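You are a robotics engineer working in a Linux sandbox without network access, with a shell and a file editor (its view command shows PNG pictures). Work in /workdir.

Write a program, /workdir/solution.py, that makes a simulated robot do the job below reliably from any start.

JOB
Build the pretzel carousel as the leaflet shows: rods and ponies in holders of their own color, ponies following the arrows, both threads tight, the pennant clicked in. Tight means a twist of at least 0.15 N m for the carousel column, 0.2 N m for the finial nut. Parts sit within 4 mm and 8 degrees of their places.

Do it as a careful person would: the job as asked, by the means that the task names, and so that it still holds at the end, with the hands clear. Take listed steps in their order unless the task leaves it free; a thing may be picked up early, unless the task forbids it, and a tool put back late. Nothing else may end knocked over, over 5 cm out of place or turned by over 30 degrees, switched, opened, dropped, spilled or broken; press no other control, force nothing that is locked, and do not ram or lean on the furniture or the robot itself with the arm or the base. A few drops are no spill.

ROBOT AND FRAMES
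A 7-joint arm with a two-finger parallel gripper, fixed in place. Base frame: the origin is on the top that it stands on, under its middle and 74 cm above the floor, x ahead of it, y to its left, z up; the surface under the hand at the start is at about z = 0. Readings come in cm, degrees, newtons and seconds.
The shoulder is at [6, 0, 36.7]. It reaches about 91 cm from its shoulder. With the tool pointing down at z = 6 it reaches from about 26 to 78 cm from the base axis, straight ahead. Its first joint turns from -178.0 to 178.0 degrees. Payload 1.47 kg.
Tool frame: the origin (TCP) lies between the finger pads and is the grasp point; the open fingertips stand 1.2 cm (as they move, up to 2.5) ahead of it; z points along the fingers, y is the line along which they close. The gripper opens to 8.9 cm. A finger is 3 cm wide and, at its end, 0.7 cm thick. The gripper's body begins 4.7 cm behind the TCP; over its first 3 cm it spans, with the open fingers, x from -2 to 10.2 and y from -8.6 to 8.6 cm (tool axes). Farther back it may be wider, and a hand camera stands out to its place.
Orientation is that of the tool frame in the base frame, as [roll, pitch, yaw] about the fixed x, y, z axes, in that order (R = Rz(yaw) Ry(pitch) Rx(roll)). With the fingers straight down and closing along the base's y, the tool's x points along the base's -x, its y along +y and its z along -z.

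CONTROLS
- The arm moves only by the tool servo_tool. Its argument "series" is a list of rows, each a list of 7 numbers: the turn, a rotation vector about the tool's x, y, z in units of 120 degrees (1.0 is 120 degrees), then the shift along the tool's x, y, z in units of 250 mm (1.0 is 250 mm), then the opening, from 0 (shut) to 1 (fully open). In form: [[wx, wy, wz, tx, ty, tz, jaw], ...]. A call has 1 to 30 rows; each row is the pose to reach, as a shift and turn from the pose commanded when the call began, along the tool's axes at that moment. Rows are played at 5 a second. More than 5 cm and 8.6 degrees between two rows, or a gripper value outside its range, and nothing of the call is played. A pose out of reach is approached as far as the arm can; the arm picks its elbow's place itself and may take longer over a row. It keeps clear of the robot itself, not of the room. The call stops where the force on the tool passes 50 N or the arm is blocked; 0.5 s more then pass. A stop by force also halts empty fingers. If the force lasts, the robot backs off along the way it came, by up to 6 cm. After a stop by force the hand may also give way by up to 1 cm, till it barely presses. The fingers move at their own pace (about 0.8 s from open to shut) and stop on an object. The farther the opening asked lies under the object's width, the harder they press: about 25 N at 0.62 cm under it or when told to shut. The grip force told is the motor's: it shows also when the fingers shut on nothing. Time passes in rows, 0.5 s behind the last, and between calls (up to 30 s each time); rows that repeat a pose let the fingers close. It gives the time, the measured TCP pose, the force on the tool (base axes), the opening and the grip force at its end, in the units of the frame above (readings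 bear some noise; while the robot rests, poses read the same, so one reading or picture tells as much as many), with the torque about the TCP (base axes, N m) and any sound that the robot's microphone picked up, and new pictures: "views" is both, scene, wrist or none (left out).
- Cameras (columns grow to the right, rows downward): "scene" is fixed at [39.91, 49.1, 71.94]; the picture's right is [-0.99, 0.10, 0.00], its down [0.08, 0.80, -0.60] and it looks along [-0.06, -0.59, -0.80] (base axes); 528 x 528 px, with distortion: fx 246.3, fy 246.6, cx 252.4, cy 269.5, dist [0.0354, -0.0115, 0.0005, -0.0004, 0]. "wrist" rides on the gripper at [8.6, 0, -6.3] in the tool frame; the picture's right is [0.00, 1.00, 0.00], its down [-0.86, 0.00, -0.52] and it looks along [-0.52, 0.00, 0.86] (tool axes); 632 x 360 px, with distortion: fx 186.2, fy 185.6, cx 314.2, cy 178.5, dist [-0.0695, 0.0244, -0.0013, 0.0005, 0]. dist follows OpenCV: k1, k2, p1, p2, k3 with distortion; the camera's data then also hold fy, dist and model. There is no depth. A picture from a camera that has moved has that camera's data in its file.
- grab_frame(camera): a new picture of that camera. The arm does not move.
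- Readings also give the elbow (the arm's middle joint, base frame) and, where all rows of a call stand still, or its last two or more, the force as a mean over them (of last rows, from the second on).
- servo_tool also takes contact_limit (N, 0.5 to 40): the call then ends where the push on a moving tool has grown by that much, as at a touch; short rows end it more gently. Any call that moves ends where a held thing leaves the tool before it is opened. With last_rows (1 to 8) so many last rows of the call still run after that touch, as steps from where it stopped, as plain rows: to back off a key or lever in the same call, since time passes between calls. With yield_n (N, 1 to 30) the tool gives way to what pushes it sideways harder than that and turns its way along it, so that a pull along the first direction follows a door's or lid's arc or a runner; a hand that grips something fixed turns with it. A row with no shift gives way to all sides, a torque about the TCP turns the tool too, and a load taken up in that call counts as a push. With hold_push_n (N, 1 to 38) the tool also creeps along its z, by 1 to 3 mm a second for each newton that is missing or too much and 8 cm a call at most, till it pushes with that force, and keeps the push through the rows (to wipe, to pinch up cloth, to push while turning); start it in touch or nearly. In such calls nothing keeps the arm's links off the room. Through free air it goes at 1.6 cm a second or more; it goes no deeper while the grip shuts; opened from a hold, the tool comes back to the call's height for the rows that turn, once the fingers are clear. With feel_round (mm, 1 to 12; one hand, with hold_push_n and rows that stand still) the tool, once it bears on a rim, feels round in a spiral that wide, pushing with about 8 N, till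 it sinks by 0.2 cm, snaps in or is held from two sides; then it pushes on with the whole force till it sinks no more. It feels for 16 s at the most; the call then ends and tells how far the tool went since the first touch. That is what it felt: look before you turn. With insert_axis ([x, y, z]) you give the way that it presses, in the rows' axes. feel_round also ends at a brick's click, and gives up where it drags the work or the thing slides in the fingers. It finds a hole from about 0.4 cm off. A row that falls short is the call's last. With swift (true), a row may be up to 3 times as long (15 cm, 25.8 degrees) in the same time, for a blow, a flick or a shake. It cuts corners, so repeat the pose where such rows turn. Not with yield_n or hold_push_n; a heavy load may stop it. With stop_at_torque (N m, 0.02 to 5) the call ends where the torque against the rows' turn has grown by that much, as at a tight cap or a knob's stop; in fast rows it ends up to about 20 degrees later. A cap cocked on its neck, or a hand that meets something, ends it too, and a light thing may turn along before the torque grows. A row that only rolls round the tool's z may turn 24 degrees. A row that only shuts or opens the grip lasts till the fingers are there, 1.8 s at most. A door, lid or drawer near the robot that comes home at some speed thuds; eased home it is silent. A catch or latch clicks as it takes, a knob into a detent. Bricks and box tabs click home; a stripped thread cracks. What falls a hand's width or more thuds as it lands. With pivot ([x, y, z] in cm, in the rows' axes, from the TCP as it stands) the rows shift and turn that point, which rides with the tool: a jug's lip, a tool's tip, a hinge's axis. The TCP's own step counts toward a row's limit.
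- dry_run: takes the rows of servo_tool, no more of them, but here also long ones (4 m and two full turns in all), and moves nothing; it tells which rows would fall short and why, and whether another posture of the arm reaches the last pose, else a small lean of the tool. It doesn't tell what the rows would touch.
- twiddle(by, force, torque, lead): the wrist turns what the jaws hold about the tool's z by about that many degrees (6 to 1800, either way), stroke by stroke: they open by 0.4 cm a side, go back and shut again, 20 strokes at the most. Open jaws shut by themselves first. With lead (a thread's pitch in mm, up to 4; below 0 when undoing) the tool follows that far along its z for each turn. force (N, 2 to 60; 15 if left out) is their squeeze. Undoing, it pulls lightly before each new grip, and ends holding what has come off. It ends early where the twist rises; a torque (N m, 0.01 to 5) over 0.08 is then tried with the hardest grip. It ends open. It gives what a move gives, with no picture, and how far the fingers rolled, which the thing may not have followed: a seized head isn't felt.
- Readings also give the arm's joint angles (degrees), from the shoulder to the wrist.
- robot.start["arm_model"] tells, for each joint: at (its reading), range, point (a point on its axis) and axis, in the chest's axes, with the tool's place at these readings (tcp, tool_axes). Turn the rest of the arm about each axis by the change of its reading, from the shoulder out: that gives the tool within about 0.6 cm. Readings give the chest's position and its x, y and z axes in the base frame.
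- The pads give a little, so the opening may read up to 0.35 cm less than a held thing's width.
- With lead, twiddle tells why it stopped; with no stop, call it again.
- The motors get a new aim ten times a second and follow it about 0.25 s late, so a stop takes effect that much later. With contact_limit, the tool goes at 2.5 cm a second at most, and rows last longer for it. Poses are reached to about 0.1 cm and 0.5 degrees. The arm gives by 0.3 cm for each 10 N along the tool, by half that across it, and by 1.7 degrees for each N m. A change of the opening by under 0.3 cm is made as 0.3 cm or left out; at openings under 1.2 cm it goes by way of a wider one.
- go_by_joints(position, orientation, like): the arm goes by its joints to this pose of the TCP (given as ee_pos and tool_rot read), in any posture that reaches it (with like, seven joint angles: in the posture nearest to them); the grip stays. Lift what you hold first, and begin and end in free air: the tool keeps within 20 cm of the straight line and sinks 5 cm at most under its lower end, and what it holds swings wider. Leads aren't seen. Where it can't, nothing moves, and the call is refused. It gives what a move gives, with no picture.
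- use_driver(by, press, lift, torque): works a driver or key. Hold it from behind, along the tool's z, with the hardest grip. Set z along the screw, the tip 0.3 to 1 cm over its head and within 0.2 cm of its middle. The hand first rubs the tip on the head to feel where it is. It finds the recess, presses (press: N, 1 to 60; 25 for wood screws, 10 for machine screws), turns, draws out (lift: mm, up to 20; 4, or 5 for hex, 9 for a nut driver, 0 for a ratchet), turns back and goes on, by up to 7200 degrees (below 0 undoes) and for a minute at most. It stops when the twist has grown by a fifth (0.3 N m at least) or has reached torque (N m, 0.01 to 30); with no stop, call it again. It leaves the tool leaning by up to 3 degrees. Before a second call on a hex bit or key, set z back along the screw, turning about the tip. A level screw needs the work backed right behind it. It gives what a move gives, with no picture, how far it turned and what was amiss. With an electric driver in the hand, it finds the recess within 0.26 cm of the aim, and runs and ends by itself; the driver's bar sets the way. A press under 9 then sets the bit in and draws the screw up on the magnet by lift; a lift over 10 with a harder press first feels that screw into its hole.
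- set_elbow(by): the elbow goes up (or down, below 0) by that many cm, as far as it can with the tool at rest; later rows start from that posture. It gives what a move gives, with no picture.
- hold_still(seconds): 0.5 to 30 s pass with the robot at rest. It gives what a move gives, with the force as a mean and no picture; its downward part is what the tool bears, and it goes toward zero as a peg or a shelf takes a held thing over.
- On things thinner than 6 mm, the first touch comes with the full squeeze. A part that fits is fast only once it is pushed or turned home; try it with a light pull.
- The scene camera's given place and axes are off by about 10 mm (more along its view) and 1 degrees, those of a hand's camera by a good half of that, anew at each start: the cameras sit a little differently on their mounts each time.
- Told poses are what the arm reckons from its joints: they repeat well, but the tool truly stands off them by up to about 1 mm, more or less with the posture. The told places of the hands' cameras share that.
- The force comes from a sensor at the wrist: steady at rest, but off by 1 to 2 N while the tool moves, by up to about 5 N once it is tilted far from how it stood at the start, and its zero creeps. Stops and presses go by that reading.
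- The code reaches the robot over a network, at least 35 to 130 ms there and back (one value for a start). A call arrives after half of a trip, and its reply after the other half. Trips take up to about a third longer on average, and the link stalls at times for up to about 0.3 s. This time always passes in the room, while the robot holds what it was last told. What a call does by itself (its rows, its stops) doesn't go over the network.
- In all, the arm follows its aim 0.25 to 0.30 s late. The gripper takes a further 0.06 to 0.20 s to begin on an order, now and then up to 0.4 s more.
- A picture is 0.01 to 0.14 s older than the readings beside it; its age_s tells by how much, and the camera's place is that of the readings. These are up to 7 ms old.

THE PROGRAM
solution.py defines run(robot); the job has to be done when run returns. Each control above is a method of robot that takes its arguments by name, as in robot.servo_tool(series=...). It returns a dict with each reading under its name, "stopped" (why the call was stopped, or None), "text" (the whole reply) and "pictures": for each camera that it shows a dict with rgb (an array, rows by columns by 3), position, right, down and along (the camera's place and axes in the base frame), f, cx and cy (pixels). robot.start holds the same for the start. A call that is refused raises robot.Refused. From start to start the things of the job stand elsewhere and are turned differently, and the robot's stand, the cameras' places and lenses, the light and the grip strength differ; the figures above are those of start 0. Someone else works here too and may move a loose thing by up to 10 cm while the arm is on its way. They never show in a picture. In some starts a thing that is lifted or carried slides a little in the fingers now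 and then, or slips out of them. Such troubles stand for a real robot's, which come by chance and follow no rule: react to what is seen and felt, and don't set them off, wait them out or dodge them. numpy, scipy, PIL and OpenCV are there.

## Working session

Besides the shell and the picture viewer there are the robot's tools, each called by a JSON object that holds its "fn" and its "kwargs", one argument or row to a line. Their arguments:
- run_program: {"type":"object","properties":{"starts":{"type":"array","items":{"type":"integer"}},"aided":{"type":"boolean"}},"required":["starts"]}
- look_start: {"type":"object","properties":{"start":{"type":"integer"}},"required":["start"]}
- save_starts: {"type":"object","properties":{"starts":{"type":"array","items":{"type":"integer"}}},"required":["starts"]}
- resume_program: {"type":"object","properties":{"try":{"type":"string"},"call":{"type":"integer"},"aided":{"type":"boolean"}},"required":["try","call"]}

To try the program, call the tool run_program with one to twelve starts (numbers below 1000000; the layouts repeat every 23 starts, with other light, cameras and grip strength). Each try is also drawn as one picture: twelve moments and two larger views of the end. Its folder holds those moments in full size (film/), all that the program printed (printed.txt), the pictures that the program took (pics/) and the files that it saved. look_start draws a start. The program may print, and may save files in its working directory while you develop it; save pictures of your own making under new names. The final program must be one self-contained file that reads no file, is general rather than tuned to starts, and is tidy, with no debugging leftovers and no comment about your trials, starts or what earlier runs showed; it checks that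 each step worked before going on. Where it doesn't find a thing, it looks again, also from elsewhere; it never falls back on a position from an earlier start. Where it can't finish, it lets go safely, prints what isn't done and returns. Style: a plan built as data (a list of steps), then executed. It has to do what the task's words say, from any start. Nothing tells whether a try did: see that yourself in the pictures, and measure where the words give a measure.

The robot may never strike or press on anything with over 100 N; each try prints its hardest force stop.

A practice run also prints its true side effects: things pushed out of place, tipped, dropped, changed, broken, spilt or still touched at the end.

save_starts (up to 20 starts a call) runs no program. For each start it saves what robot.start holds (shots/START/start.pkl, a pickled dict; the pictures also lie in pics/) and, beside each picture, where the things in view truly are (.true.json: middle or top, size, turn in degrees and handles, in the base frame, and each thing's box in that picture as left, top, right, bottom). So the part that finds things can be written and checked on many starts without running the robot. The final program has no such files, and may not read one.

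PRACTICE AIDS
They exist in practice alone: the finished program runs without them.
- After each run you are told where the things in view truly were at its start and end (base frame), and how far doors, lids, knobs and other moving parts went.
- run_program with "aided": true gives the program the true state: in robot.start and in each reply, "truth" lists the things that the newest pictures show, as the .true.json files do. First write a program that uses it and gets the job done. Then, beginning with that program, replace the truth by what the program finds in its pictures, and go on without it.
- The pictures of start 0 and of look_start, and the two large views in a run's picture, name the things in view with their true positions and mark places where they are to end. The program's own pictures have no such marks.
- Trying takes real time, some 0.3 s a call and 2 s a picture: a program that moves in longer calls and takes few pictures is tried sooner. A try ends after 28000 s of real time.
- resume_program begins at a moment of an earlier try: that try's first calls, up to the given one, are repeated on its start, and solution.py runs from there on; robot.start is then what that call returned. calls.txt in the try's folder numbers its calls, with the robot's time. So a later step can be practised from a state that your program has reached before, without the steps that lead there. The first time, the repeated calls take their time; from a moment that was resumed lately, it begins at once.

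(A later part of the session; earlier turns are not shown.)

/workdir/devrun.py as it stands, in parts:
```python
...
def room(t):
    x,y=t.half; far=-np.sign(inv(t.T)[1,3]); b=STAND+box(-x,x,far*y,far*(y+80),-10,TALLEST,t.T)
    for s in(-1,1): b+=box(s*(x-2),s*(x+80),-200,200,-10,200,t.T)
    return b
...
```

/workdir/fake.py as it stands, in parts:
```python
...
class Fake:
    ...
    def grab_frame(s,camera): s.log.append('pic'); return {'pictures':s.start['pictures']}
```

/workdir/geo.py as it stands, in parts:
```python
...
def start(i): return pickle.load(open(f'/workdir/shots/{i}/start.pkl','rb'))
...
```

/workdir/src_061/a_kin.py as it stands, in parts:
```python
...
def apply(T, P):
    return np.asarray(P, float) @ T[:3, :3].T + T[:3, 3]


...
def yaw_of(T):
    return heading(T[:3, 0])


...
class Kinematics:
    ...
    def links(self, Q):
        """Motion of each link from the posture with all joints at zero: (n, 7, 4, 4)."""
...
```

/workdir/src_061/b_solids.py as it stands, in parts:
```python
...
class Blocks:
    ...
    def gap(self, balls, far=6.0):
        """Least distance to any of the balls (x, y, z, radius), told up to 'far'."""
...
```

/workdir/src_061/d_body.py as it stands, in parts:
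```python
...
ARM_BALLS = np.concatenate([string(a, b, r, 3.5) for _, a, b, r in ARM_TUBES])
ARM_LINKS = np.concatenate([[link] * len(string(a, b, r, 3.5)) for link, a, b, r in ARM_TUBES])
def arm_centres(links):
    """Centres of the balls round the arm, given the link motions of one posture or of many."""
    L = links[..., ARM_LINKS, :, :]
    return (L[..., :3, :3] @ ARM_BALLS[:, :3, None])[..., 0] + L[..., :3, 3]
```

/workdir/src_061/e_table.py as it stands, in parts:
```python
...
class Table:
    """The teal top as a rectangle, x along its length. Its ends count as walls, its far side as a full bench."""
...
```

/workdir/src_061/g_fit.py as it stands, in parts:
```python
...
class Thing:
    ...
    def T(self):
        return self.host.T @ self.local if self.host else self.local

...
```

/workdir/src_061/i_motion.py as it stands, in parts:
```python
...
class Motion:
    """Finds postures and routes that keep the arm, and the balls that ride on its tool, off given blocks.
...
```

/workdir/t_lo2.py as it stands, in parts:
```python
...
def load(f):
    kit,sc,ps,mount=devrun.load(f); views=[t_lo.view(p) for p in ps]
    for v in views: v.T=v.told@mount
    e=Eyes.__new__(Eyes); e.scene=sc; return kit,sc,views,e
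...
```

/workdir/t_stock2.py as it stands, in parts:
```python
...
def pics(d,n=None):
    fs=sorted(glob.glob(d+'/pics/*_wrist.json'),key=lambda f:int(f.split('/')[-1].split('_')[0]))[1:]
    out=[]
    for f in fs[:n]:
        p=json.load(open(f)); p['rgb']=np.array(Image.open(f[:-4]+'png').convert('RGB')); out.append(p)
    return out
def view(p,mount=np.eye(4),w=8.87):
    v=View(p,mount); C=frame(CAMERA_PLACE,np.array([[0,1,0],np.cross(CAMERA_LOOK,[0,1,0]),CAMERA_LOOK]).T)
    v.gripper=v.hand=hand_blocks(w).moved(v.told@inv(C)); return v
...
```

View /workdir/v/a.png

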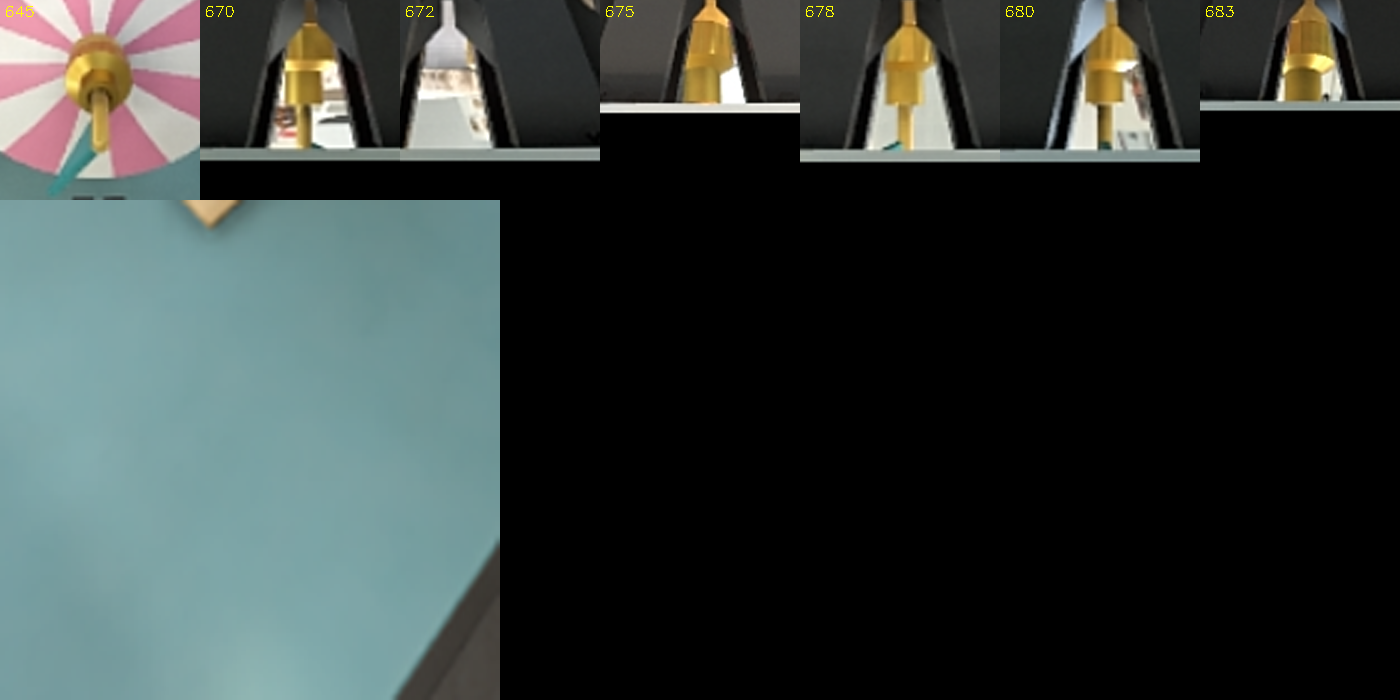

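```bash
cd /workdir && cat sol_peek.py; cat sol_dev.py; sed -n 553,632p runs/061_start1053/calls.txt | awk '{printf "%s:%s:%s  ",$1,$2,substr($4,1,5)} END{print ""}'; ls runs/061_start1053 runs/061_start1067; cat src/e_table.py src/i_motion.py
```

```text
def run(robot):
    print(robot.start["text"][:900])
    for k in range(4):
        r = robot.servo_tool(series=[[0,0,0,0,0,0,0]], views="scene")
        print(r["time"], [(t["name"], t["centre"]) for t in r.get("truth", []) if "column" in t["name"]], [l for l in r["text"].splitlines() if "heard" in l])
import sys; sys.path.insert(0,'/workdir')
import devrun
def run(robot): devrun.main(robot)
553:1167.2:grab_  554:1169.2:servo  555:1171.0:servo  556:1235.9:twidd  557:1296.6:twidd  558:1318.8:twidd  559:1320.1:servo  560:1322.9:servo  561:1323.8:servo  562:1324.6:servo  563:1325.4:servo  564:1326.3:servo  565:1327.5:servo  566:1328.9:servo  567:1330.1:servo  568:1331.4:servo  569:1332.6:servo  570:1333.8:servo  571:1335.0:servo  572:1336.2:servo  573:1337.7:servo  574:1341.5:servo  575:1343.3:go_by  576:1345.0:go_by  577:1345.1:grab_  578:1350.1:servo  579:1350.2:grab_  580:1351.9:servo  581:1353.7:servo  582:1354.9:servo  583:1356.1:servo  584:1359.1:servo  585:1361.2:go_by  586:1363.4:go_by  587:1363.5:grab_  588:1365.9:servo  589:1366.0:grab_  590:1367.6:servo  591:1370.2:servo  592:1371.2:servo  593:1372.2:servo  594:1373.3:servo  595:1374.3:servo  596:1375.3:servo  597:1376.3:servo  598:1378.4:servo  599:1379.6:servo  600:1380.5:set_e  601:1381.6:servo  602:1383.0:servo  603:1384.4:servo  604:1385.6:go_by  605:1386.8:go_by  606:1386.9:grab_  607:1388.2:servo  608:1388.2:grab_  609:1389.9:servo  610:1391.7:servo  611:1392.7:servo  612:1393.7:servo  613:1394.8:servo  614:1395.8:servo  615:1396.8:servo  616:1397.8:servo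  617:1398.8:servo  618:1399.8:servo  619:1400.9:servo  620:1401.9:servo  621:1402.9:servo  622:1403.9:servo  623:1404.9:servo  624:1406.0:servo  625:1407.1:servo  626:1408.5:servo  627:1409.9:servo  628:1411.6:go_by  629:1412.8:go_by  630:1412.9:grab_  631:1414.8:go_by  632:1414.9:grab_  
runs/061_start1053:
calls.txt
film
film.png
pics
printed.txt
solution.py

runs/061_start1067:
calls.txt
film
film.png
pics
printed.txt
solution.py
# ---------------------------------------------------------------- the table and the room

TALLEST = 28.0


def grid(xs, ys, z=0.0):
    return np.stack(np.meshgrid(xs, ys, [z], indexing="ij"), axis=-1)[:, :, 0]


class Table:
    """The teal top as a rectangle, x along its length. Its ends count as walls, its far side as a full bench."""

    def __init__(self, views):
        cells = grid(np.arange(-130.0, 131), np.arange(-130.0, 131))
        teal, seen = np.zeros((2,) + cells.shape[:2], np.uint8)
        for view in views:
            uv = view.project(cells)
            shown = view.inside(uv) & (np.linalg.norm(cells - view.eye, axis=-1) < 3 * view.eye[2])
            teal |= shown & is_teal(sample(tones(cv2.GaussianBlur(view.smooth, (0, 0), 1.0)), uv))
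            seen |= shown
        count, labels, stats, _ = cv2.connectedComponentsWithStats(cv2.morphologyEx(teal, cv2.MORPH_OPEN, None))
        if count < 2 or stats[1:, 4].max() < 1500:
            raise Trouble("the table top is not in view")
        main = 1 + np.argmax(stats[1:, 4])
        away = cv2.distanceTransform((labels != main).astype(np.uint8), cv2.DIST_L2, 3)
        top = np.isin(labels, [k for k in range(1, count) if stats[k, 4] > 60 and away[labels == k].min() < 25])
        rim = top & (cv2.erode(top.astype(np.uint8), None) == 0)
        true_edge = cv2.erode(seen, None, iterations=2)[rim] > 0

        def support(yaw):
            q = (cells[rim] @ rot("z", yaw))[:, :2]
            return np.exp(-(np.minimum(q - q.min(axis=0), q.max(axis=0) - q).min(axis=1)[true_edge] / 2) ** 2).sum()

        yaw = max(np.arange(0, 90, 0.5), key=support)
        extent = np.ptp(cells[rim] @ rot("z", yaw), axis=0)
        yaw += 90 * (extent[1] > extent[0])
        q = cells[rim] @ rot("z", yaw)
        self.T = frame(rot("z", yaw) @ (q.min(axis=0) + q.max(axis=0)) / 2, rot("z", yaw))
        self.half = np.ptp(q, axis=0)[:2] / 2
        x, y = self.half
        self.top = box(-x, x, -y, y, -10, 0, self.T)
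        self.unexplored = box(-x, x, -y, y, 0, TALLEST, self.T)
        far = -np.sign(inv(self.T)[1, 3])
        self.room = STAND + box(-x, x, far * y, far * (y + 80), -10, TALLEST, self.T)
        for s in (-1, 1):
            self.room += box(s * (x - 2), s * (x + 80), -200, 200, -10, 200, self.T)

    def inset(self, P):
        """How far points lie inside the table's edges."""
        return (self.half - np.abs(apply(inv(self.T), P)[..., :2])).min(axis=-1)


# ---------------------------------------------------------------- postures and routes

BRANCHES = [(0, 0), (30, 0), (-30, 0), (60, 0), (-60, 0), (85, 0), (-85, 0), (30, 1), (-30, 1), (60, 1), (-60, 1)]
LEAST_SLACK = np.array([8, 8, 8, 3.5, 10, 12, 12])
WRIST_BEND = 145.0
JUMP = 12.0
FOLD_MARGIN = 1.8
ARM_MARGIN = 2.5
TRAVEL_MARGIN = 2.2
WIDE_BERTH = 3.0


def padded(balls, margin):
    return balls + (0, 0, 0, margin)


def hand_balls(width, load=np.zeros((0, 4))):
    return np.r_[finger_balls(width), palm_balls(width), load]


class Motion:
    """Finds postures and routes that keep the arm, and the balls that ride on its tool, off given blocks.
    All margins are scaled by 'caution'."""

    def __init__(self, start):
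        self.kin, self.caution = Kinematics(start), 1.0
        self.kin.limits[5, 1] = min(self.kin.limits[5, 1], WRIST_BEND)

    def fold(self, Q):
        """How far the forearm and the wrist are from meeting the shoulder."""
        P, upper, outer = arm_centres(self.kin.links(Q)), ARM_LINKS <= 1, ARM_LINKS >= 4
        apart = ARM_BALLS[upper, 3:] + ARM_BALLS[outer, 3] + 1.2
        return (np.linalg.norm(P[:, upper, None] - P[:, None, outer], axis=3) - apart).min(axis=(1, 2))

    def within_limits(self, Q):
        return (self.kin.slack(Q) > LEAST_SLACK * self.caution).all(axis=-1) & (self.fold(Q) > FOLD_MARGIN * self.caution)

    def strain(self, Q):
        """Cost of postures: near a limit or a singularity the arm is apt to swing its elbow."""
        tight = np.maximum(0, 1 - np.c_[self.kin.slack(Q) / LEAST_SLACK, self.fold(Q) / FOLD_MARGIN] / 3).sum(axis=-1)
        return (2.5 * tight + np.abs(Q[..., 2]) / 45 + 1.2 * (np.abs(Q[..., 4]) > 100)
                + 1.5 * np.maximum(0, 1 - np.abs(Q[..., 5]) / 20) + 2 * np.maximum(0, 1 - Q[..., 3] / 40))

    def postures(self, goals):
        """For each goal, its postures as (strain, joints), the easiest first."""
        found = [[] for _ in goals]
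        for roll, flip in BRANCHES if len(goals) else ():
            Q, ok = self.kin.solve(goals, roll, flip)
            strain = self.strain(Q)
            for k in np.flatnonzero(ok & self.within_limits(Q)):
                found[k].append((strain[k], Q[k]))
        return [sorted(options, key=first) for options in found]

    def spare(self, q, riders, blocks):
        """Room to spare in one posture; below 0 something is too near."""
        links = self.kin.links(q[None])[0]
        arm = np.c_[arm_centres(links), ARM_BALLS[:, 3]]
        riders = moved_balls(links[6] @ self.kin.tool, riders)
        trunk, outer = arm[ARM_LINKS <= 2], np.r_[arm[ARM_LINKS == 5], riders[::3]]
        own = (np.linalg.norm(trunk[:, None, :3] - outer[:, :3], axis=2) - trunk[:, 3:] - outer[:, 3]).min()
        own = min(own - 1.0, self.fold(q[None])[0] - 0.5)
        return min(blocks.gap(padded(arm[ARM_LINKS > 0], ARM_MARGIN * max(self.caution, 0.8))), blocks.gap(riders), own)

    def swing(self, a, b):
        """Postures on the way from a to b, close enough to miss nothing between them."""
        n = math.ceil(np.abs(b - a) @ (0.8, 0.8, 0.5, 0.6, 0.35, 0.35, 0.15) / 1.5) + 1
        return np.linspace(a, b, n + 1)

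    def toll(self, a, b, floors, riders, obstacles, blocks):
        """Extra cost of the swing from a to b: infinite where the room to spare sinks under the floors of its two ends.
        The middle of a long swing strays the most, so there it should also give the obstacles a wide berth."""
        Q = self.swing(a, b)
        floor = np.linspace(*floors, len(Q))
        if any(self.spare(Q[k], riders, blocks) < floor[k] for k in np.random.default_rng(0).permutation(len(Q))):
            return np.inf
        wished = floor + min(WIDE_BERTH, 0.04 * len(Q)) * np.sin(np.linspace(0, math.pi, len(Q)))
        gaps = [obstacles.gap(moved_balls(T, riders)) for T in self.kin.forward(Q)]
        return 100 * max(0, *(wished - gaps))

    def route(self, a, b, riders, obstacles, blocks, escapes):
        """Postures to pass on the way from a to b, b included; None where there is no way.
        The blocks are the obstacles and whatever else is to be kept out of."""
        riders = padded(riders, TRAVEL_MARGIN - 0.4)
        nodes = np.array([a, b] + self.vias(a, b, riders, blocks, escapes))
        floors = np.r_[[min(0, self.spare(q, riders, blocks) - 0.2) for q in (a, b)], np.zeros(len(nodes) - 2)]
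        cost = np.linalg.norm((nodes[:, None] - nodes) * (1, 1, 0.6, 0.8, 0.6, 0.6, 0.4), axis=2) + 25
        rated = np.zeros(cost.shape, bool)
        for left in range(150 + 3 * escapes, -1, -1):
            _, before = dijkstra(cost if left else np.where(rated, cost, np.inf), indices=1, return_predecessors=True)
            if before[0] < 0:
                break
            path = [0]
            while path[-1] != 1:
                path.append(before[path[-1]])
            fresh = [(i, j) for i, j in zip(path, path[1:]) if not rated[i, j]]
            if not fresh:
                return list(nodes[path[1:]])
            for i, j in fresh:
                rated[i, j] = rated[j, i] = True
                cost[[i, j], [j, i]] += self.toll(nodes[i], nodes[j], floors[[i, j]], riders, obstacles, blocks)
                if np.isinf(cost[i, j]):
                    break
        return None

    def vias(self, a, b, riders, blocks, escapes):
        """Free postures that a route may use: both ends raised or drawn in, some scattered between them,
        and so many escapes scattered round each end."""
        seeds, goals, rng = [], [], np.random.default_rng(1)
        for q in (a, b, (a + b) / 2):
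            T = self.kin.forward(q)[0]
            out = (T[:3, 3] - self.kin.shoulder) * (1, 1, 0)
            for rise, pull in itertools.product((6, 13, 22, 32), (0, 0.6)):
                seeds.append(q)
                goals.append(shifted(T, rise * UP + pull * (42 / norm(out) - 1) * out))
        Q, ok = self.kin.refine(seeds, np.array(goals))
        Q = Q[ok]
        if len(Q):
            mixes = np.where(rng.random((60, 7)) < 0.5, Q[rng.integers(len(Q), size=60)], Q[rng.integers(len(Q), size=60)])
            Q = np.r_[Q, mixes + rng.normal(0, 12, (60, 7))]
        Q = np.r_[Q, np.repeat([a, b], escapes, axis=0) + rng.normal(0, 18, (2 * escapes, 7))]
        return [q for q in Q[(self.kin.slack(Q) > 3).all(axis=1)] if self.spare(q, riders, blocks) > 0.3]

    def legs(self, a, b):
        """The swing from a to b, cut into legs over which the tool stays near a straight line."""
        P = self.kin.forward(np.linspace(a, b, 9))[:, :3, 3]
        astray = np.linalg.norm(P - np.linspace(P[0], P[-1], 9), axis=1).max()
        if astray < 14 and P[:, 2].min() > min(P[0, 2], P[-1, 2]) - 3:
            return [b]
        return self.legs(a, (a + b) / 2) + self.legs((a + b) / 2, b)

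    def along(self, q, poses):
        """The postures that the arm takes as its tool follows poses from q, as far as it can without a jump."""
        for pose in poses:
            Q, ok = self.kin.refine([q], pose[None], range(7))
            if not (ok & self.within_limits(Q))[0] or np.abs(Q - q).max() > JUMP:
                return
            q = Q[0]
            yield q
```

View /workdir/runs/061_start1067/film.png

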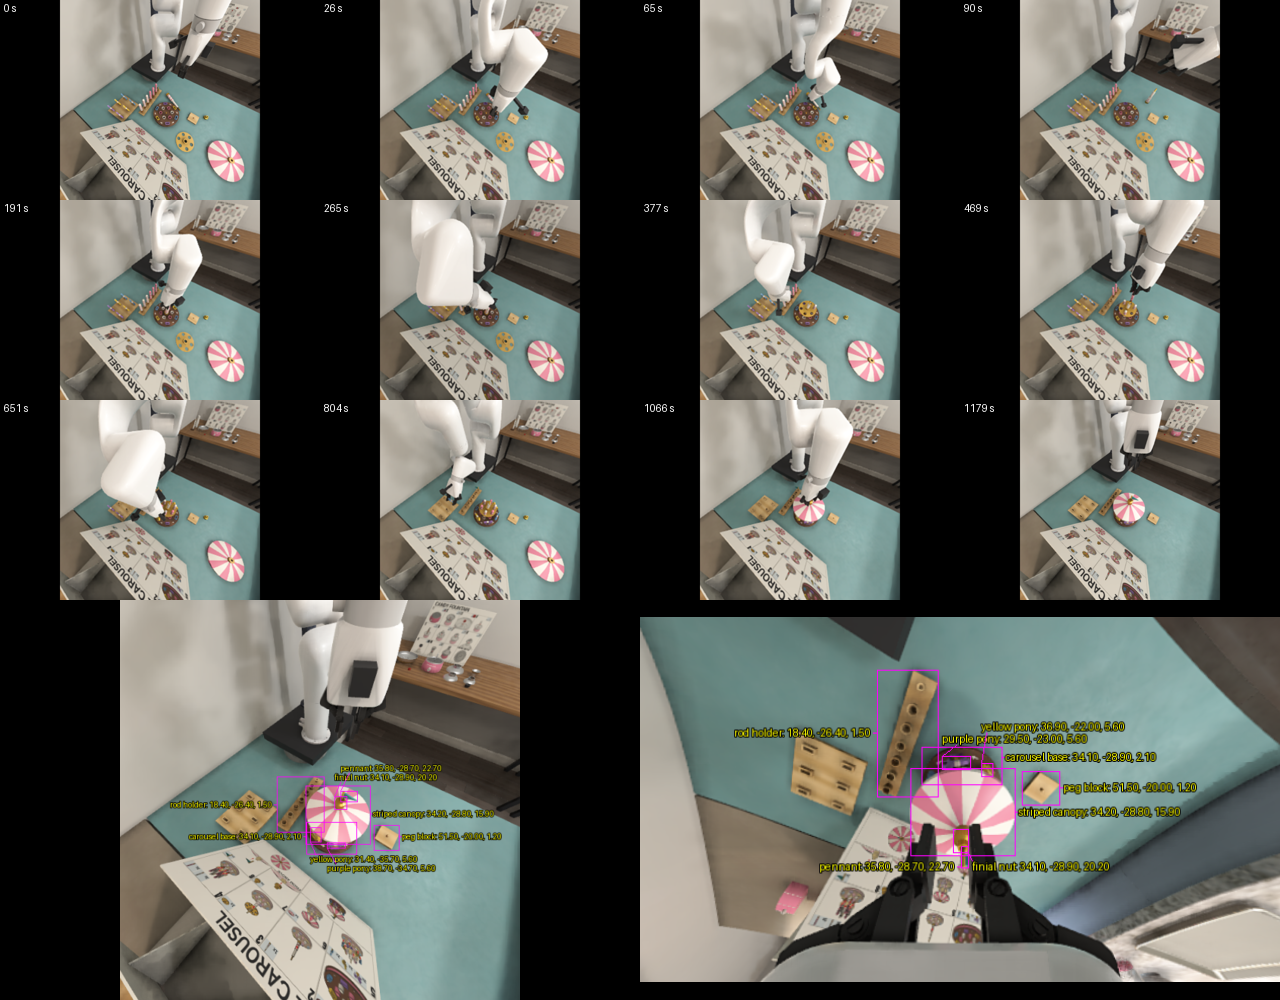

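```bash
cd /workdir && awk '$2>600 && $2<800 {printf "%s:%s:%s  ",$1,$2,substr($4,1,4)} END{print ""}' runs/061_start1067/calls.txt; python3 - <<'EOF'
import glob,json
d='/workdir/runs/061_start1067'
fs=sorted(glob.glob(d+'/pics/*_wrist.json'),key=lambda f:int(f.split('/')[-1].split('_')[0]))[1:]
g=[l.split() for l in open(d+'/calls.txt') if 'grab' in l]
for f,l in zip(fs,g):
    if 600<float(l[1])<800: print(l[0],l[1],f.split('/')[-1][:3],[round(x,1) for x in json.load(open(f))['position']])
EOF
cat src/a_kin.py src/d_body.py | head -220
```

```text
273:602.3:serv  274:603.5:serv  275:604.6:serv  276:607.2:serv  277:607.3:grab  278:608.8:serv  279:610.9:go_b  280:612.5:go_b  281:612.5:grab  282:616.9:serv  283:617.0:grab  284:618.5:serv  285:620.1:serv  286:621.5:serv  287:622.9:serv  288:623.9:serv  289:626.7:serv  290:629.5:go_b  291:632.3:go_b  292:632.4:grab  293:637.1:serv  294:637.2:grab  295:639.2:serv  296:644.4:serv  297:645.6:serv  298:646.8:serv  299:649.4:serv  300:649.5:grab  301:651.4:serv  302:653.5:go_b  303:653.6:grab  304:659.0:serv  305:659.0:grab  306:660.6:serv  307:662.4:serv  308:663.8:serv  309:665.0:serv  310:666.0:serv  311:669.2:serv  312:674.5:go_b  313:676.9:go_b  314:678.5:go_b  315:680.0:go_b  316:681.4:go_b  317:681.4:grab  318:686.0:serv  319:686.1:grab  320:687.6:serv  321:692.8:serv  322:693.8:serv  323:695.0:serv  324:697.8:serv  325:697.9:grab  326:698.9:serv  327:700.4:go_b  328:702.7:go_b  329:704.9:go_b  330:705.0:grab  331:710.3:serv  332:710.4:grab  333:711.9:serv  334:713.5:serv  335:714.9:serv  336:716.1:serv  337:717.1:serv  338:720.3:serv  339:722.5:go_b  340:724.7:go_b  341:724.8:grab  342:729.6:serv  343:729.6:grab  344:731.4:serv  345:736.7:serv  346:737.7:serv  347:738.9:serv  348:741.7:serv  349:741.8:grab  350:743.4:serv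  351:747.4:go_b  352:747.4:grab  353:750.9:serv  354:750.9:grab  355:752.5:serv  356:754.1:serv  357:755.8:serv  358:757.0:serv  359:758.0:serv  360:760.4:serv  361:763.6:go_b  362:766.2:go_b  363:766.2:grab  364:770.8:serv  365:770.9:grab  366:772.5:serv  367:775.9:serv  368:777.2:serv  369:777.2:grab  370:778.3:serv  371:778.4:grab  372:779.5:serv  373:783.3:serv  374:784.3:serv  375:785.5:serv  376:788.1:serv  377:788.2:grab  378:789.9:serv  379:791.6:go_b  380:793.4:go_b  381:793.5:grab  382:798.8:serv  383:798.9:grab  
277 607.3 315 [40.5, -12.4, 23.8]
281 612.5 319 [9.3, -32.8, 20.6]
283 617.0 321 [9.3, -32.8, 11.7]
292 632.4 331 [27.5, -45.6, 22.6]
294 637.2 333 [27.7, -45.6, 13.3]
300 649.5 339 [27.5, -45.6, 22.8]
303 653.6 343 [10.0, -53.5, 30.3]
305 659.0 345 [9.9, -53.5, 19.0]
317 681.4 359 [32.2, -26.1, 29.9]
319 686.1 362 [31.9, -26.3, 20.7]
325 697.9 368 [32.0, -26.1, 29.9]
330 705.0 373 [0.9, -39.5, 24.2]
332 710.4 375 [0.8, -39.5, 12.9]
341 724.8 385 [44.9, -42.6, 23.8]
343 729.6 387 [45.2, -42.4, 14.6]
349 741.8 393 [45.0, -42.5, 23.9]
352 747.4 396 [0.7, -27.4, 19.5]
354 750.9 398 [0.5, -27.4, 12.9]
363 766.2 408 [51.4, -26.1, 23.8]
365 770.9 410 [51.4, -26.1, 14.6]
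369 777.2 414 [51.4, -26.2, 12.0]
371 778.4 416 [51.3, -26.2, 12.5]
377 788.2 422 [51.5, -26.0, 23.9]
381 793.5 426 [9.6, -39.8, 30.7]
383 798.9 428 [9.5, -39.8, 19.5]
# ---------------------------------------------------------------- frames

UP = np.array([0.0, 0.0, 1.0])
first = operator.itemgetter(0)


def rot(axis, deg):
    """Rotation matrix about 'x', 'y' or 'z'."""
    c, s = math.cos(math.radians(deg)), math.sin(math.radians(deg))
    if axis == "x":
        return np.array([[1, 0, 0], [0, c, -s], [0, s, c]])
    if axis == "y":
        return np.array([[c, 0, s], [0, 1, 0], [-s, 0, c]])
    return np.array([[c, -s, 0], [s, c, 0], [0, 0, 1]])


def frame(p=(0, 0, 0), R=None):
    T = np.eye(4)
    T[:3, 3] = p
    if R is not None:
        T[:3, :3] = R
    return T


def flat(x, y, yaw=0.0, z=0.0):
    """Frame of something that stands upright."""
    return frame((x, y, z), rot("z", yaw))


def inv(T):
    return frame(-T[:3, :3].T @ T[:3, 3], T[:3, :3].T)


def apply(T, P):
    return np.asarray(P, float) @ T[:3, :3].T + T[:3, 3]


def shifted(T, d):
    return frame(T[:3, 3] + d, T[:3, :3])


def heading(v):
    return math.degrees(math.atan2(v[1], v[0]))


def yaw_of(T):
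    return heading(T[:3, 0])


def wrap(deg, period=360.0):
    return (deg + period / 2) % period - period / 2


def polar(r, deg, z=0.0):
    return np.array([r * math.cos(math.radians(deg)), r * math.sin(math.radians(deg)), z])


def norm(v):
    return float(np.linalg.norm(v))


def turn_between(A, B):
    """Angle between two frames, in degrees."""
    return math.degrees(math.acos(np.clip((np.trace(A[:3, :3].T @ B[:3, :3]) - 1) / 2, -1, 1)))


def twist(x):
    """Frame from a shift and a rotation vector in degrees."""
    return frame(x[:3], Rotation.from_rotvec(x[3:], degrees=True).as_matrix())


def untwist(T):
    return np.r_[T[:3, 3], Rotation.from_matrix(T[:3, :3]).as_rotvec(degrees=True)]


def hand_pose(p, side, lean=0.0):
    """Tool frame at p. The camera stands toward the heading 'side'; lean > 0 tips the hand toward it."""
    return frame(p, rot("z", side) @ rot("y", lean) @ np.diag([1.0, -1.0, -1.0]))


# ---------------------------------------------------------------- kinematics

class Kinematics:
    """Batched forward and inverse kinematics from the robot's own arm model."""

    def __init__(self, start):
        model = start["arm_model"]
        chest = np.array(start["chest position"], float)
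        self.limits = np.array(model["range"], float)
        self.axes = np.array(model["axis"], float)
        self.axes /= np.linalg.norm(self.axes, axis=1, keepdims=True)
        self.points = np.array(model["point"], float) + chest
        u, _, vt = np.linalg.svd(np.array(model["tool_axes"], float).T)
        self.tool = frame(np.array(model["tcp"], float) + chest, u @ vt)
        links = self.links(-np.array([model["at"]], float))[0]
        self.axes = np.einsum("jab,jb->ja", links[:, :3, :3], self.axes)
        self.points = np.einsum("jab,jb->ja", links[:, :3, :3], self.points) + links[:, :3, 3]
        self.tool = links[6] @ self.tool
        self.shoulder = self.points[0]

    def links(self, Q):
        """Motion of each link from the posture with all joints at zero: (n, 7, 4, 4)."""
        a = np.radians(Q)[..., None, None]
        K = np.cross(np.eye(3)[None], self.axes[:, None, :])
        R = np.eye(3) + np.sin(a) * K + (1 - np.cos(a)) * (K @ K)
        T = np.zeros((len(Q), 7, 4, 4))
        T[..., :3, :3] = R
        T[..., :3, 3] = self.points - (R @ self.points[..., None])[..., 0]
        T[..., 3, 3] = 1
        for j in range(1, 7):
            T[:, j] = T[:, j - 1] @ T[:, j]
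        return T

    def forward(self, Q):
        return self.links(np.atleast_2d(Q))[:, 6] @ self.tool

    def refine(self, Q, goals, free=(0, 1, 3, 4, 5, 6)):
        """Newton steps toward the goals, as a rule with the upper arm's roll held; gives postures and success."""
        Q = np.array(Q, float)
        error = np.zeros(len(Q))
        todo = np.arange(len(Q))
        for _ in range(25):
            L = self.links(Q[todo])
            T = L[:, 6] @ self.tool
            G = goals[todo]
            e = np.c_[G[:, :3, 3] - T[:, :3, 3],
                      20 * Rotation.from_matrix(G[:, :3, :3] @ T[:, :3, :3].transpose(0, 2, 1)).as_rotvec()]
            error[todo] = np.linalg.norm(e, axis=1)
            left = error[todo] > 0.02
            if not left.any():
                break
            todo, L, T, e = todo[left], L[left], T[left], e[left]
            w = (L[..., :3, :3] @ self.axes[..., None])[..., 0]
            o = (L[..., :3, :3] @ self.points[..., None])[..., 0] + L[..., :3, 3]
            J = np.concatenate([np.cross(w, T[:, None, :3, 3] - o), 20 * w], axis=2)[:, free]
            step = np.linalg.solve(J @ J.transpose(0, 2, 1) + 0.5 * np.eye(len(free)), J @ e[..., None])[..., 0]
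            step *= np.minimum(1, 0.6 / (np.abs(step).max(axis=1, keepdims=True) + 1e-9))
            Q[np.ix_(todo, free)] += np.degrees(step)
        return Q, error < 0.05

    def solve(self, goals, roll=0.0, flip=0):
        """Postures with the elbow up that reach the goals; flip = 1 or -1 turns the wrist over."""
        goals = np.asarray(goals)
        d = goals[:, :3, 3] - 18 * goals[:, :3, 2] - self.shoulder
        Q = np.tile([0.0, 15.0, roll, 110.0, 150.0 * flip, -50.0 if flip else 55.0, 0.0], (len(goals), 1))
        Q[:, 0] = np.degrees(np.arctan2(d[:, 1], d[:, 0])) - roll
        M = self.forward(Q)[:, :3, :3].transpose(0, 2, 1) @ goals[:, :3, :3]
        Q[:, 6] = np.degrees(np.arctan2(M[:, 1, 0] - M[:, 0, 1], M[:, 0, 0] + M[:, 1, 1]))
        Q, ok = self.refine(Q, goals)
        Q[:, [0, 1, 4, 5, 6]] = wrap(Q[:, [0, 1, 4, 5, 6]])
        return Q, ok

    def slack(self, Q):
        """Degrees left to each joint's nearer limit."""
        return np.minimum(Q - self.limits[:, 0], self.limits[:, 1] - Q)


# ---------------------------------------------------------------- the robot's body

FULL_OPENING = 8.9
CAMERA_PLACE = np.array([8.6, 0.0, -6.3])
CAMERA_LOOK = np.array([-0.5155, 0.0, 0.8569])

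# Tubes round the links with all joints at zero: link, one end, other end, radius.
ARM_TUBES = [(0, (6, -1.5, 37), (6, 0, 28), 5.6),
             (1, (6, 8.5, 37), (6, 8.5, 49), 5.2), (1, (6, 8.5, 49), (6, -1.5, 49), 5.2),
             (2, (6, 0, 55), (11.3, 0, 66), 5.0), (2, (11.3, 3, 66), (11.3, -3, 66), 5.0),
             (3, (11.3, -6.5, 66), (3.5, -6.5, 75), 4.6), (3, (3.5, -6.5, 75), (3.5, 2.5, 75), 4.8),
             (4, (3.5, 0, 81), (3.5, -0.5, 87), 4.8), (4, (3.5, -2.5, 90.5), (3.5, -4.3, 94), 4.2),
             (4, (3.5, -4.5, 97), (3.5, -4.5, 100.3), 4.4), (4, (3.5, -1, 100.3), (3.5, 2.5, 100.3), 4.4),
             (5, (-0.7, 2, 100.3), (-4.1, 1, 100.3), 4.4), (5, (-4.1, 0, 104.5), (-4.1, 0, 108), 4.2)]

# The robot's stand: plate, pedestal, the arm's foot and the camera pole.
STAND = (box(-14.2, 14.2, -13.4, 22.0, 7.0, 10.1) + cylinder(11.0, 0, 8) + cylinder(6.4, 10, 12, flat(6, 0))
         + cylinder(5.2, 12, 26, flat(6, 0)) + box(-5, 2, -3.5, 3.5, 10, 18) + cylinder(4.0, 10, 200, flat(-10, 19)))


def tip_reach(width):
    """How far the fingertips stand ahead of the TCP at this opening."""
    return math.sqrt(5.5 ** 2 - (width / 2 - 0.9) ** 2) - 2.99


def string(a, b, radius, pitch):
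    """Balls from a to b."""
    a, b = np.asarray(a, float), np.asarray(b, float)
    P = np.linspace(a, b, max(2, math.ceil(norm(b - a) / pitch) + 1))
    return np.c_[P, np.full(len(P), radius)]


def moved_balls(T, balls):
    return np.c_[apply(T, balls[:, :3]), balls[:, 3]]


def knuckle(width):
    """Where a finger is hinged, and the elbow of the link that carries it (y, z in the tool frame)."""
    hinge = np.array([width / 2 + 2.6, tip_reach(width) - 6.1])
    root = np.array([3.5, -9.1])
    along = (hinge - root) / 5.5
    return hinge, root + 4.5 * along + 2.15 * np.array([along[1], -along[0]]), root


@functools.lru_cache(maxsize=None)
def finger_balls(width):
    tip, inner = tip_reach(width), width / 2
    balls = [string((x, inner + 0.35, tip - 0.35), (x, inner + 0.35, tip - 3.6), 0.35, 0.6)
             for x in (-1.15, -0.4, 0.4, 1.15)]
    balls += [string((x, inner + 0.85, tip - 1.5), (x, inner + 1.1, tip - 3.8), 0.55, 0.7) for x in (-0.6, 0.6)]
    balls = np.concatenate(balls)
    return np.r_[balls, balls * (1, -1, 1, 1)]


@functools.lru_cache(maxsize=None)
def palm_balls(width):
    """The gripper without its finger pads, with the camera."""
    hinge, elbow, root = knuckle(width)
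    balls = [string((0, *hinge), (0, *elbow), 0.85, 0.9), string((0, *elbow), (0, *root), 0.85, 0.9)]
    for x in (-0.65, 0.65):
        balls += [string((x, width / 2 + 1.3, hinge[1] + 1.8), (x, *hinge), 0.8, 0.9),
                  string((x, width / 2 + 1.1, hinge[1] + 1.5), (x, 2.0, -7.0), 0.7, 1.0)]
    balls += [string((x, 0.5, -5.6), (x, 4.3, -5.6), 0.95, 1.0) for x in (-1.35, 0, 1.35)]
```

```bash
cd /workdir && cat > solution.py <<'EOF'
import pickle, sys
sys.path.insert(0, '/workdir')
import dev
def run(robot):
    print(robot.start["text"][:900])
    pickle.dump(dict(robot.start), open('start.pkl', 'wb'))
    robot.grab_frame(camera="scene"); robot.grab_frame(camera="wrist")
EOF
```

```text
(no output)
```

{"fn": "resume_program", "kwargs": {
  "try": "061_start1067",
  "call": 312
}}

```text
start 1067: the program ran to its end; ended at 675 s after 2 calls; force stops 0; side effects: cr pony is still touched; picture: runs/062_start1067/film.png
truly, at the start (base frame, cm): carousel base middle [34.1, -28.9, 2.1], turned -172.0 degrees; rod guide middle [53.3, -36.8, 1.0], turned 161.0 degrees; pink pretzel rod middle [17.8, -19.0, 7.4], turned 5.0 degrees; white pretzel rod middle [18.7, -30.4, 7.4], turned 5.0 degrees; pink pretzel rod middle [18.1, -22.8, 7.4], turned 5.0 degrees; white pretzel rod middle [19.0, -34.2, 7.4], turned 5.0 degrees; pink pretzel rod middle [18.4, -26.6, 7.4], turned 5.0 degrees; white pretzel rod middle [19.3, -38.0, 7.4], turned 5.0 degrees; blue pony middle [9.6, -37.4, 4.0], turned -179.0 degrees; yellow pony middle [9.7, -43.4, 4.0], turned -179.0 degrees; purple pony middle [9.8, -49.4, 4.0], turned -179.0 degrees; blue pony middle [1.0, -37.6, 4.0], turned -179.0 degrees; yellow pony middle [1.1, -43.6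, 4.0], turned -179.0 degrees; purple pony middle [1.2, -49.6, 4.0], turned -179.0 degrees; striped canopy middle [74.8, -31.8, 2.9], turned 129.0 degrees; carousel column middle [33.4, -16.8, 1.1], turned -23.0 degrees
truly, at the end (base frame, cm): carousel base middle [34.1, -28.9, 2.1], turned -172.0 degrees; rod guide middle [34.1, -28.9, 11.4], turned 128.0 degrees; pink pretzel rod middle [37.8, -30.3, 8.8], turned 39.0 degrees; white pretzel rod middle [34.6, -32.8, 8.8], turned 39.0 degrees; pink pretzel rod middle [31.0, -31.3, 8.8], turned -51.0 degrees; white pretzel rod middle [30.4, -27.3, 8.8], turned -112.0 degrees; pink pretzel rod middle [33.5, -24.9, 8.8], turned 128.0 degrees; white pretzel rod middle [37.2, -26.4, 8.8], turned 38.0 degrees; blue pony middle [9.4, -37.5, 4.0], turned -179.0 degrees; yellow pony middle [31.4, -35.7, 5.6], turned -22.0 degrees; purple pony middle [6.5, -50.0, 37.7], turned -174.0 degrees; blue pony middle [0.8, -37.6, 4.0], turned -179.0 degrees; yellow pony middle [36.9, -22.0, 5.6], turned 158.0 degrees; purple pony middle [1.1, -49.6, 4.0], turned -179.0 degrees; striped canopy middle [74.8, -31.8, 2.9], turned 129.0 degrees; carousel column middle [34.1, -28.9, 11.2], turned -6.0 degrees
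time: 674.5
ee_pos: [6.0, -48.75, 38.64]
tool_rot: [-126.9, -65.4, -132.9]
contact_force: [-0.3, 0.3, 0.0]
torque: [-0.02, 0.0, 0.01]
gripper_width: 5.28
gripper_force: 17.6
joint angles: [-12.0, -42.9, -76.3, 162.1, 6.9, -44.9, -26.5]
elbow: [-13.69, -1.01, 58.99]
the forearm leant on something, up to 123 N
chest position: [-0.02, 0.02, 36.69]
chest axes: [[1.0, 0.0, 0.0], [0.0, 1.0, 0.0], [0.0, 0.0, 1.0]]
hardest press of base, trunk or arm so far: 123 N
stops so far: 1
stopped: the arm was blocked (forearm on something outside); the commanded pose is now the measured one
```

{"fn": "resume_program", "kwargs": {
  "try": "061_start1067",
  "call": 311
}}

```text
start 1067: the program ran to its end; ended at 669 s after 2 calls; force stops 0; side effects: cr pony is still touched; picture: runs/063_start1067/film.png
truly, at the start (base frame, cm): carousel base middle [34.1, -28.9, 2.1], turned -172.0 degrees; rod guide middle [53.3, -36.8, 1.0], turned 161.0 degrees; pink pretzel rod middle [17.8, -19.0, 7.4], turned 5.0 degrees; white pretzel rod middle [18.7, -30.4, 7.4], turned 5.0 degrees; pink pretzel rod middle [18.1, -22.8, 7.4], turned 5.0 degrees; white pretzel rod middle [19.0, -34.2, 7.4], turned 5.0 degrees; pink pretzel rod middle [18.4, -26.6, 7.4], turned 5.0 degrees; white pretzel rod middle [19.3, -38.0, 7.4], turned 5.0 degrees; blue pony middle [9.6, -37.4, 4.0], turned -179.0 degrees; yellow pony middle [9.7, -43.4, 4.0], turned -179.0 degrees; purple pony middle [9.8, -49.4, 4.0], turned -179.0 degrees; blue pony middle [1.0, -37.6, 4.0], turned -179.0 degrees; yellow pony middle [1.1, -43.6, 4.0], turned -179.0 degrees; purple pony middle [1.2, -49.6, 4.0], turned -179.0 degrees; striped canopy middle [74.8, -31.8, 2.9], turned 129.0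 degrees; carousel column middle [33.4, -16.8, 1.1], turned -23.0 degrees
truly, at the end (base frame, cm): carousel base middle [34.1, -28.9, 2.1], turned -172.0 degrees; rod guide middle [34.1, -28.9, 11.4], turned 128.0 degrees; pink pretzel rod middle [37.8, -30.3, 8.8], turned 39.0 degrees; white pretzel rod middle [34.6, -32.8, 8.8], turned 39.0 degrees; pink pretzel rod middle [31.0, -31.3, 8.8], turned -51.0 degrees; white pretzel rod middle [30.4, -27.3, 8.8], turned -112.0 degrees; pink pretzel rod middle [33.5, -24.9, 8.8], turned 128.0 degrees; white pretzel rod middle [37.2, -26.4, 8.8], turned 38.0 degrees; blue pony middle [9.4, -37.5, 4.0], turned -179.0 degrees; yellow pony middle [31.4, -35.7, 5.6], turned -22.0 degrees; purple pony middle [9.8, -49.4, 18.8], turned -179.0 degrees; blue pony middle [0.8, -37.6, 4.0], turned -179.0 degrees; yellow pony middle [36.9, -22.0, 5.6], turned 158.0 degrees; purple pony middle [1.1, -49.6, 4.0], turned -179.0 degrees; striped canopy middle [74.8, -31.8, 2.9], turned 129.0 degrees; carousel column middle [34.1, -28.9, 11.2], turned -6.0 degrees
time: 669.2
ee_pos: [9.84, -49.19, 20.39]
tool_rot: [179.9, -29.9, -89.2]
contact_force: [-0.1, 0.0, 0.4]
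torque: [0.02, -0.01, 0.0]
gripper_width: 5.28
gripper_force: 17.6
joint angles: [-54.1, 7.2, -28.1, 147.3, 12.9, -3.3, -5.0]
elbow: [8.81, -8.11, 65.19]
joints allow a turn about the tool's z of: [230.0, -230.0]
chest position: [-0.02, 0.02, 36.69]
chest axes: [[1.0, 0.0, 0.0], [0.0, 1.0, 0.0], [0.0, 0.0, 1.0]]
```

```bash
cd /workdir && cp solution.py sol_peek.py && cp lib.py solution.py && ls runs | tail -3
```

```text
061_start1069
062_start1067
063_start1067
```

```bash
cd /workdir && sed -n '/^def arm_centres/,$p' src/d_body.py; grep -n "ARM_BALLS =" -B3 -A6 src/d_body.py; cat > t_hit.py <<'EOF'
from t_stock2 import *
import pickle
st=pickle.load(open('runs/062_start1067/start.pkl','rb')); print([k for k in st])
s0=pickle.load(open(sorted(glob.glob('runs/059*/start.pkl'))[0],'rb'))
m=Motion(st if 'arm_model' in st else s0)
views=[view(p) for p in pics('runs/061_start1067',6)]; t=Table(views)
print('table',np.round(t.T[:2,3],1),yaw_of(t.T),t.half, 'corners',np.round(apply(t.T,[(a*t.half[0],b*t.half[1],0) for a in(-1,1) for b in(-1,1)]),1).tolist())
a=np.array([-54.1, 7.2, -28.1, 147.3, 12.9, -3.3, -5.0]); b=np.array([-12.0, -42.9, -76.3, 162.1, 6.9, -44.9, -26.5])
P=arm_centres(m.kin.links(b[None])[0])
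for p,r,l in zip(P,ARM_BALLS[:,3],ARM_LINKS):
    if l in (2,3,4): print(l,np.round(p,1),r,'minx %.1f gap %.1f'%(p[0]-r,t.room.gap(np.r_[p,r][None])))
EOF
python3 t_hit.py; grep -l "leant" runs/*/log.txt | head -30; cat dev.py
```

```text
def arm_centres(links):
    """Centres of the balls round the arm, given the link motions of one posture or of many."""
    L = links[..., ARM_LINKS, :, :]
    return (L[..., :3, :3] @ ARM_BALLS[:, :3, None])[..., 0] + L[..., :3, 3]


82-    return blocks
83-
84-
85:ARM_BALLS = np.concatenate([string(a, b, r, 3.5) for _, a, b, r in ARM_TUBES])
86-ARM_LINKS = np.concatenate([[link] * len(string(a, b, r, 3.5)) for link, a, b, r in ARM_TUBES])
87-
88-
89-def arm_centres(links):
90-    """Centres of the balls round the arm, given the link motions of one posture or of many."""
91-    L = links[..., ARM_LINKS, :, :]
['stopped', 'text', 'time', 'ee_pos', 'tool_rot', 'contact_force', 'torque', 'gripper_width', 'gripper_force', 'joint angles', 'elbow', 'the forearm leant on something, up to 123 N', 'chest position', 'chest axes', 'hardest press of base, trunk or arm so far', 'stops so far', 'pictures', 'arm_model']
table [ 35.5 -26. ] 0.0 [59.5 40. ] corners [[-24.0, -66.0, 0.0], [-24.0, 14.0, 0.0], [95.0, -66.0, 0.0], [95.0, 14.0, 0.0]]
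2 [-6.2  2.6 50.1] 5.0 minx -11.2 gap 6.0
2 [-8.1  1.7 52.3] 5.0 minx -13.1 gap 6.0
2 [-10.    0.8  54.5] 5.0 minx -15.0 gap 6.0
2 [-11.8  -0.2  56.8] 5.0 minx -16.8 gap 5.2
2 [-13.7  -1.1  59. ] 5.0 minx -18.7 gap 3.3
2 [-11.5  -0.8  61. ] 5.0 minx -16.5 gap 5.5
2 [-13.7  -1.1  59. ] 5.0 minx -18.7 gap 3.3
2 [-16.   -1.3  57. ] 5.0 minx -21.0 gap 1.0
3 [-18.5  -1.5  54.7] 4.6 minx -23.1 gap -1.1
3 [-17.6  -4.2  53.9] 4.6 minx -22.2 gap -0.2
3 [-16.7  -7.   53.2] 4.6 minx -21.3 gap 0.7
3 [-15.7  -9.7  52.5] 4.6 minx -20.3 gap 1.7
3 [-14.8 -12.4  51.8] 4.6 minx -19.4 gap 2.6
3 [-14.8 -12.4  51.8] 4.8 minx -19.6 gap 2.4
3 [-12.5 -12.2  53.8] 4.8 minx -17.3 gap 4.7
3 [-10.3 -11.9  55.8] 4.8 minx -15.1 gap 6.0
3 [ -8.1 -11.7  57.7] 4.8 minx -12.9 gap 6.0
4 [ -6.2 -14.5  52.2] 4.8 minx -11.0 gap 6.0
4 [ -4.5 -15.8  50.1] 4.8 minx -9.3 gap 6.0
4 [ -2.8 -17.1  48. ] 4.8 minx -7.6 gap 6.0
4 [ -2.  -18.6  44.3] 4.2 minx -6.2 gap 6.0
4 [ -1.6 -19.4  42.5] 4.2 minx -5.8 gap 6.0
4 [ -1.1 -20.1  40.8] 4.2 minx -5.3 gap 6.0
4 [  0.6 -21.4  38.7] 4.4 minx -3.8 gap 6.0
4 [  2.7 -22.9  36.5] 4.4 minx -1.7 gap 6.0
4 [  5.2 -22.9  39. ] 4.4 minx 0.8 gap 6.0
4 [  7.6 -23.   41.5] 4.4 minx 3.2 gap 6.0
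runs/005_start21/log.txt
runs/016_start21/log.txt
runs/032_start22/log.txt
runs/035_start3/log.txt
runs/047_start1031/log.txt
runs/047_start1034/log.txt
# development wrapper: logs every call and keeps every picture
import sys; sys.path.insert(0,'/workdir')
import pickle, time, numpy as np
SKIP=('time','ee_pos','tool_rot','contact_force','torque','gripper_width','gripper_force','joint angles','elbow','chest position','chest axes',"joints allow a turn about the tool's z of",'stops so far','mean force','hardest press of base, trunk or arm so far')
def P(*a):
    with open('log.txt','a') as f: print(*a,file=f)
class Spy:
    def __init__(s,r): s.r=r; s.start=r.start; s.Refused=r.Refused; s.last=r.start; s.n=0; s.calls=0; s.truth=None
    def __getattr__(s,name):
        def f(**k):
            s.calls+=1
            try: l=getattr(s.r,name)(**k)
            except s.Refused as e: s.calls-=1; P(s.calls,name,'REFUSED',e,{a:np.round(b,1).tolist() for a,b in k.items() if a in('position','orientation','like')}); raise
            if name=='grab_frame':
                d=dict(l['pictures'][k['camera']]); d.update(ee_pos=s.last['ee_pos'],tool_rot=s.last['tool_rot'],w=s.last['gripper_width'],q=s.last['joint angles'],truth=l.get('truth'))
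                s.truth=l.get('truth'); pickle.dump(d,open('p%03d.pkl'%s.n,'wb')); P(s.calls,'pic p%03d'%s.n); s.n+=1
                return l
            o={a:(np.round(b,2).tolist() if not isinstance(b,str) else b) for a,b in k.items() if a not in('series','views','position','orientation','like')}
            q=np.array(l['joint angles']); ex=''
            if 'like' in k: ex='dq %.0f'%np.abs(q-k['like']).max()
            elif 'series' in k: ex='n%d d%.2f dq3 %.0f'%(len(k['series']),25*np.linalg.norm(k['series'][-1][3:6]),q[2]-s.last['joint angles'][2])
            P(s.calls,name[:5],o or '',ex,'t',l['time'],l['ee_pos'],l['tool_rot'],'F',l['contact_force'],'T',l['torque'],'w',l['gripper_width'],'q',[round(x) for x in q])
            t=[x for x in l['text'].split('\n') if x.split(':')[0] not in SKIP]
            if t: P('   ',[x.replace('the force on the tool changed by as much as was asked','TOUCH').split('; the commanded')[0] for x in t])
            s.last=l
            return l
        return f
```

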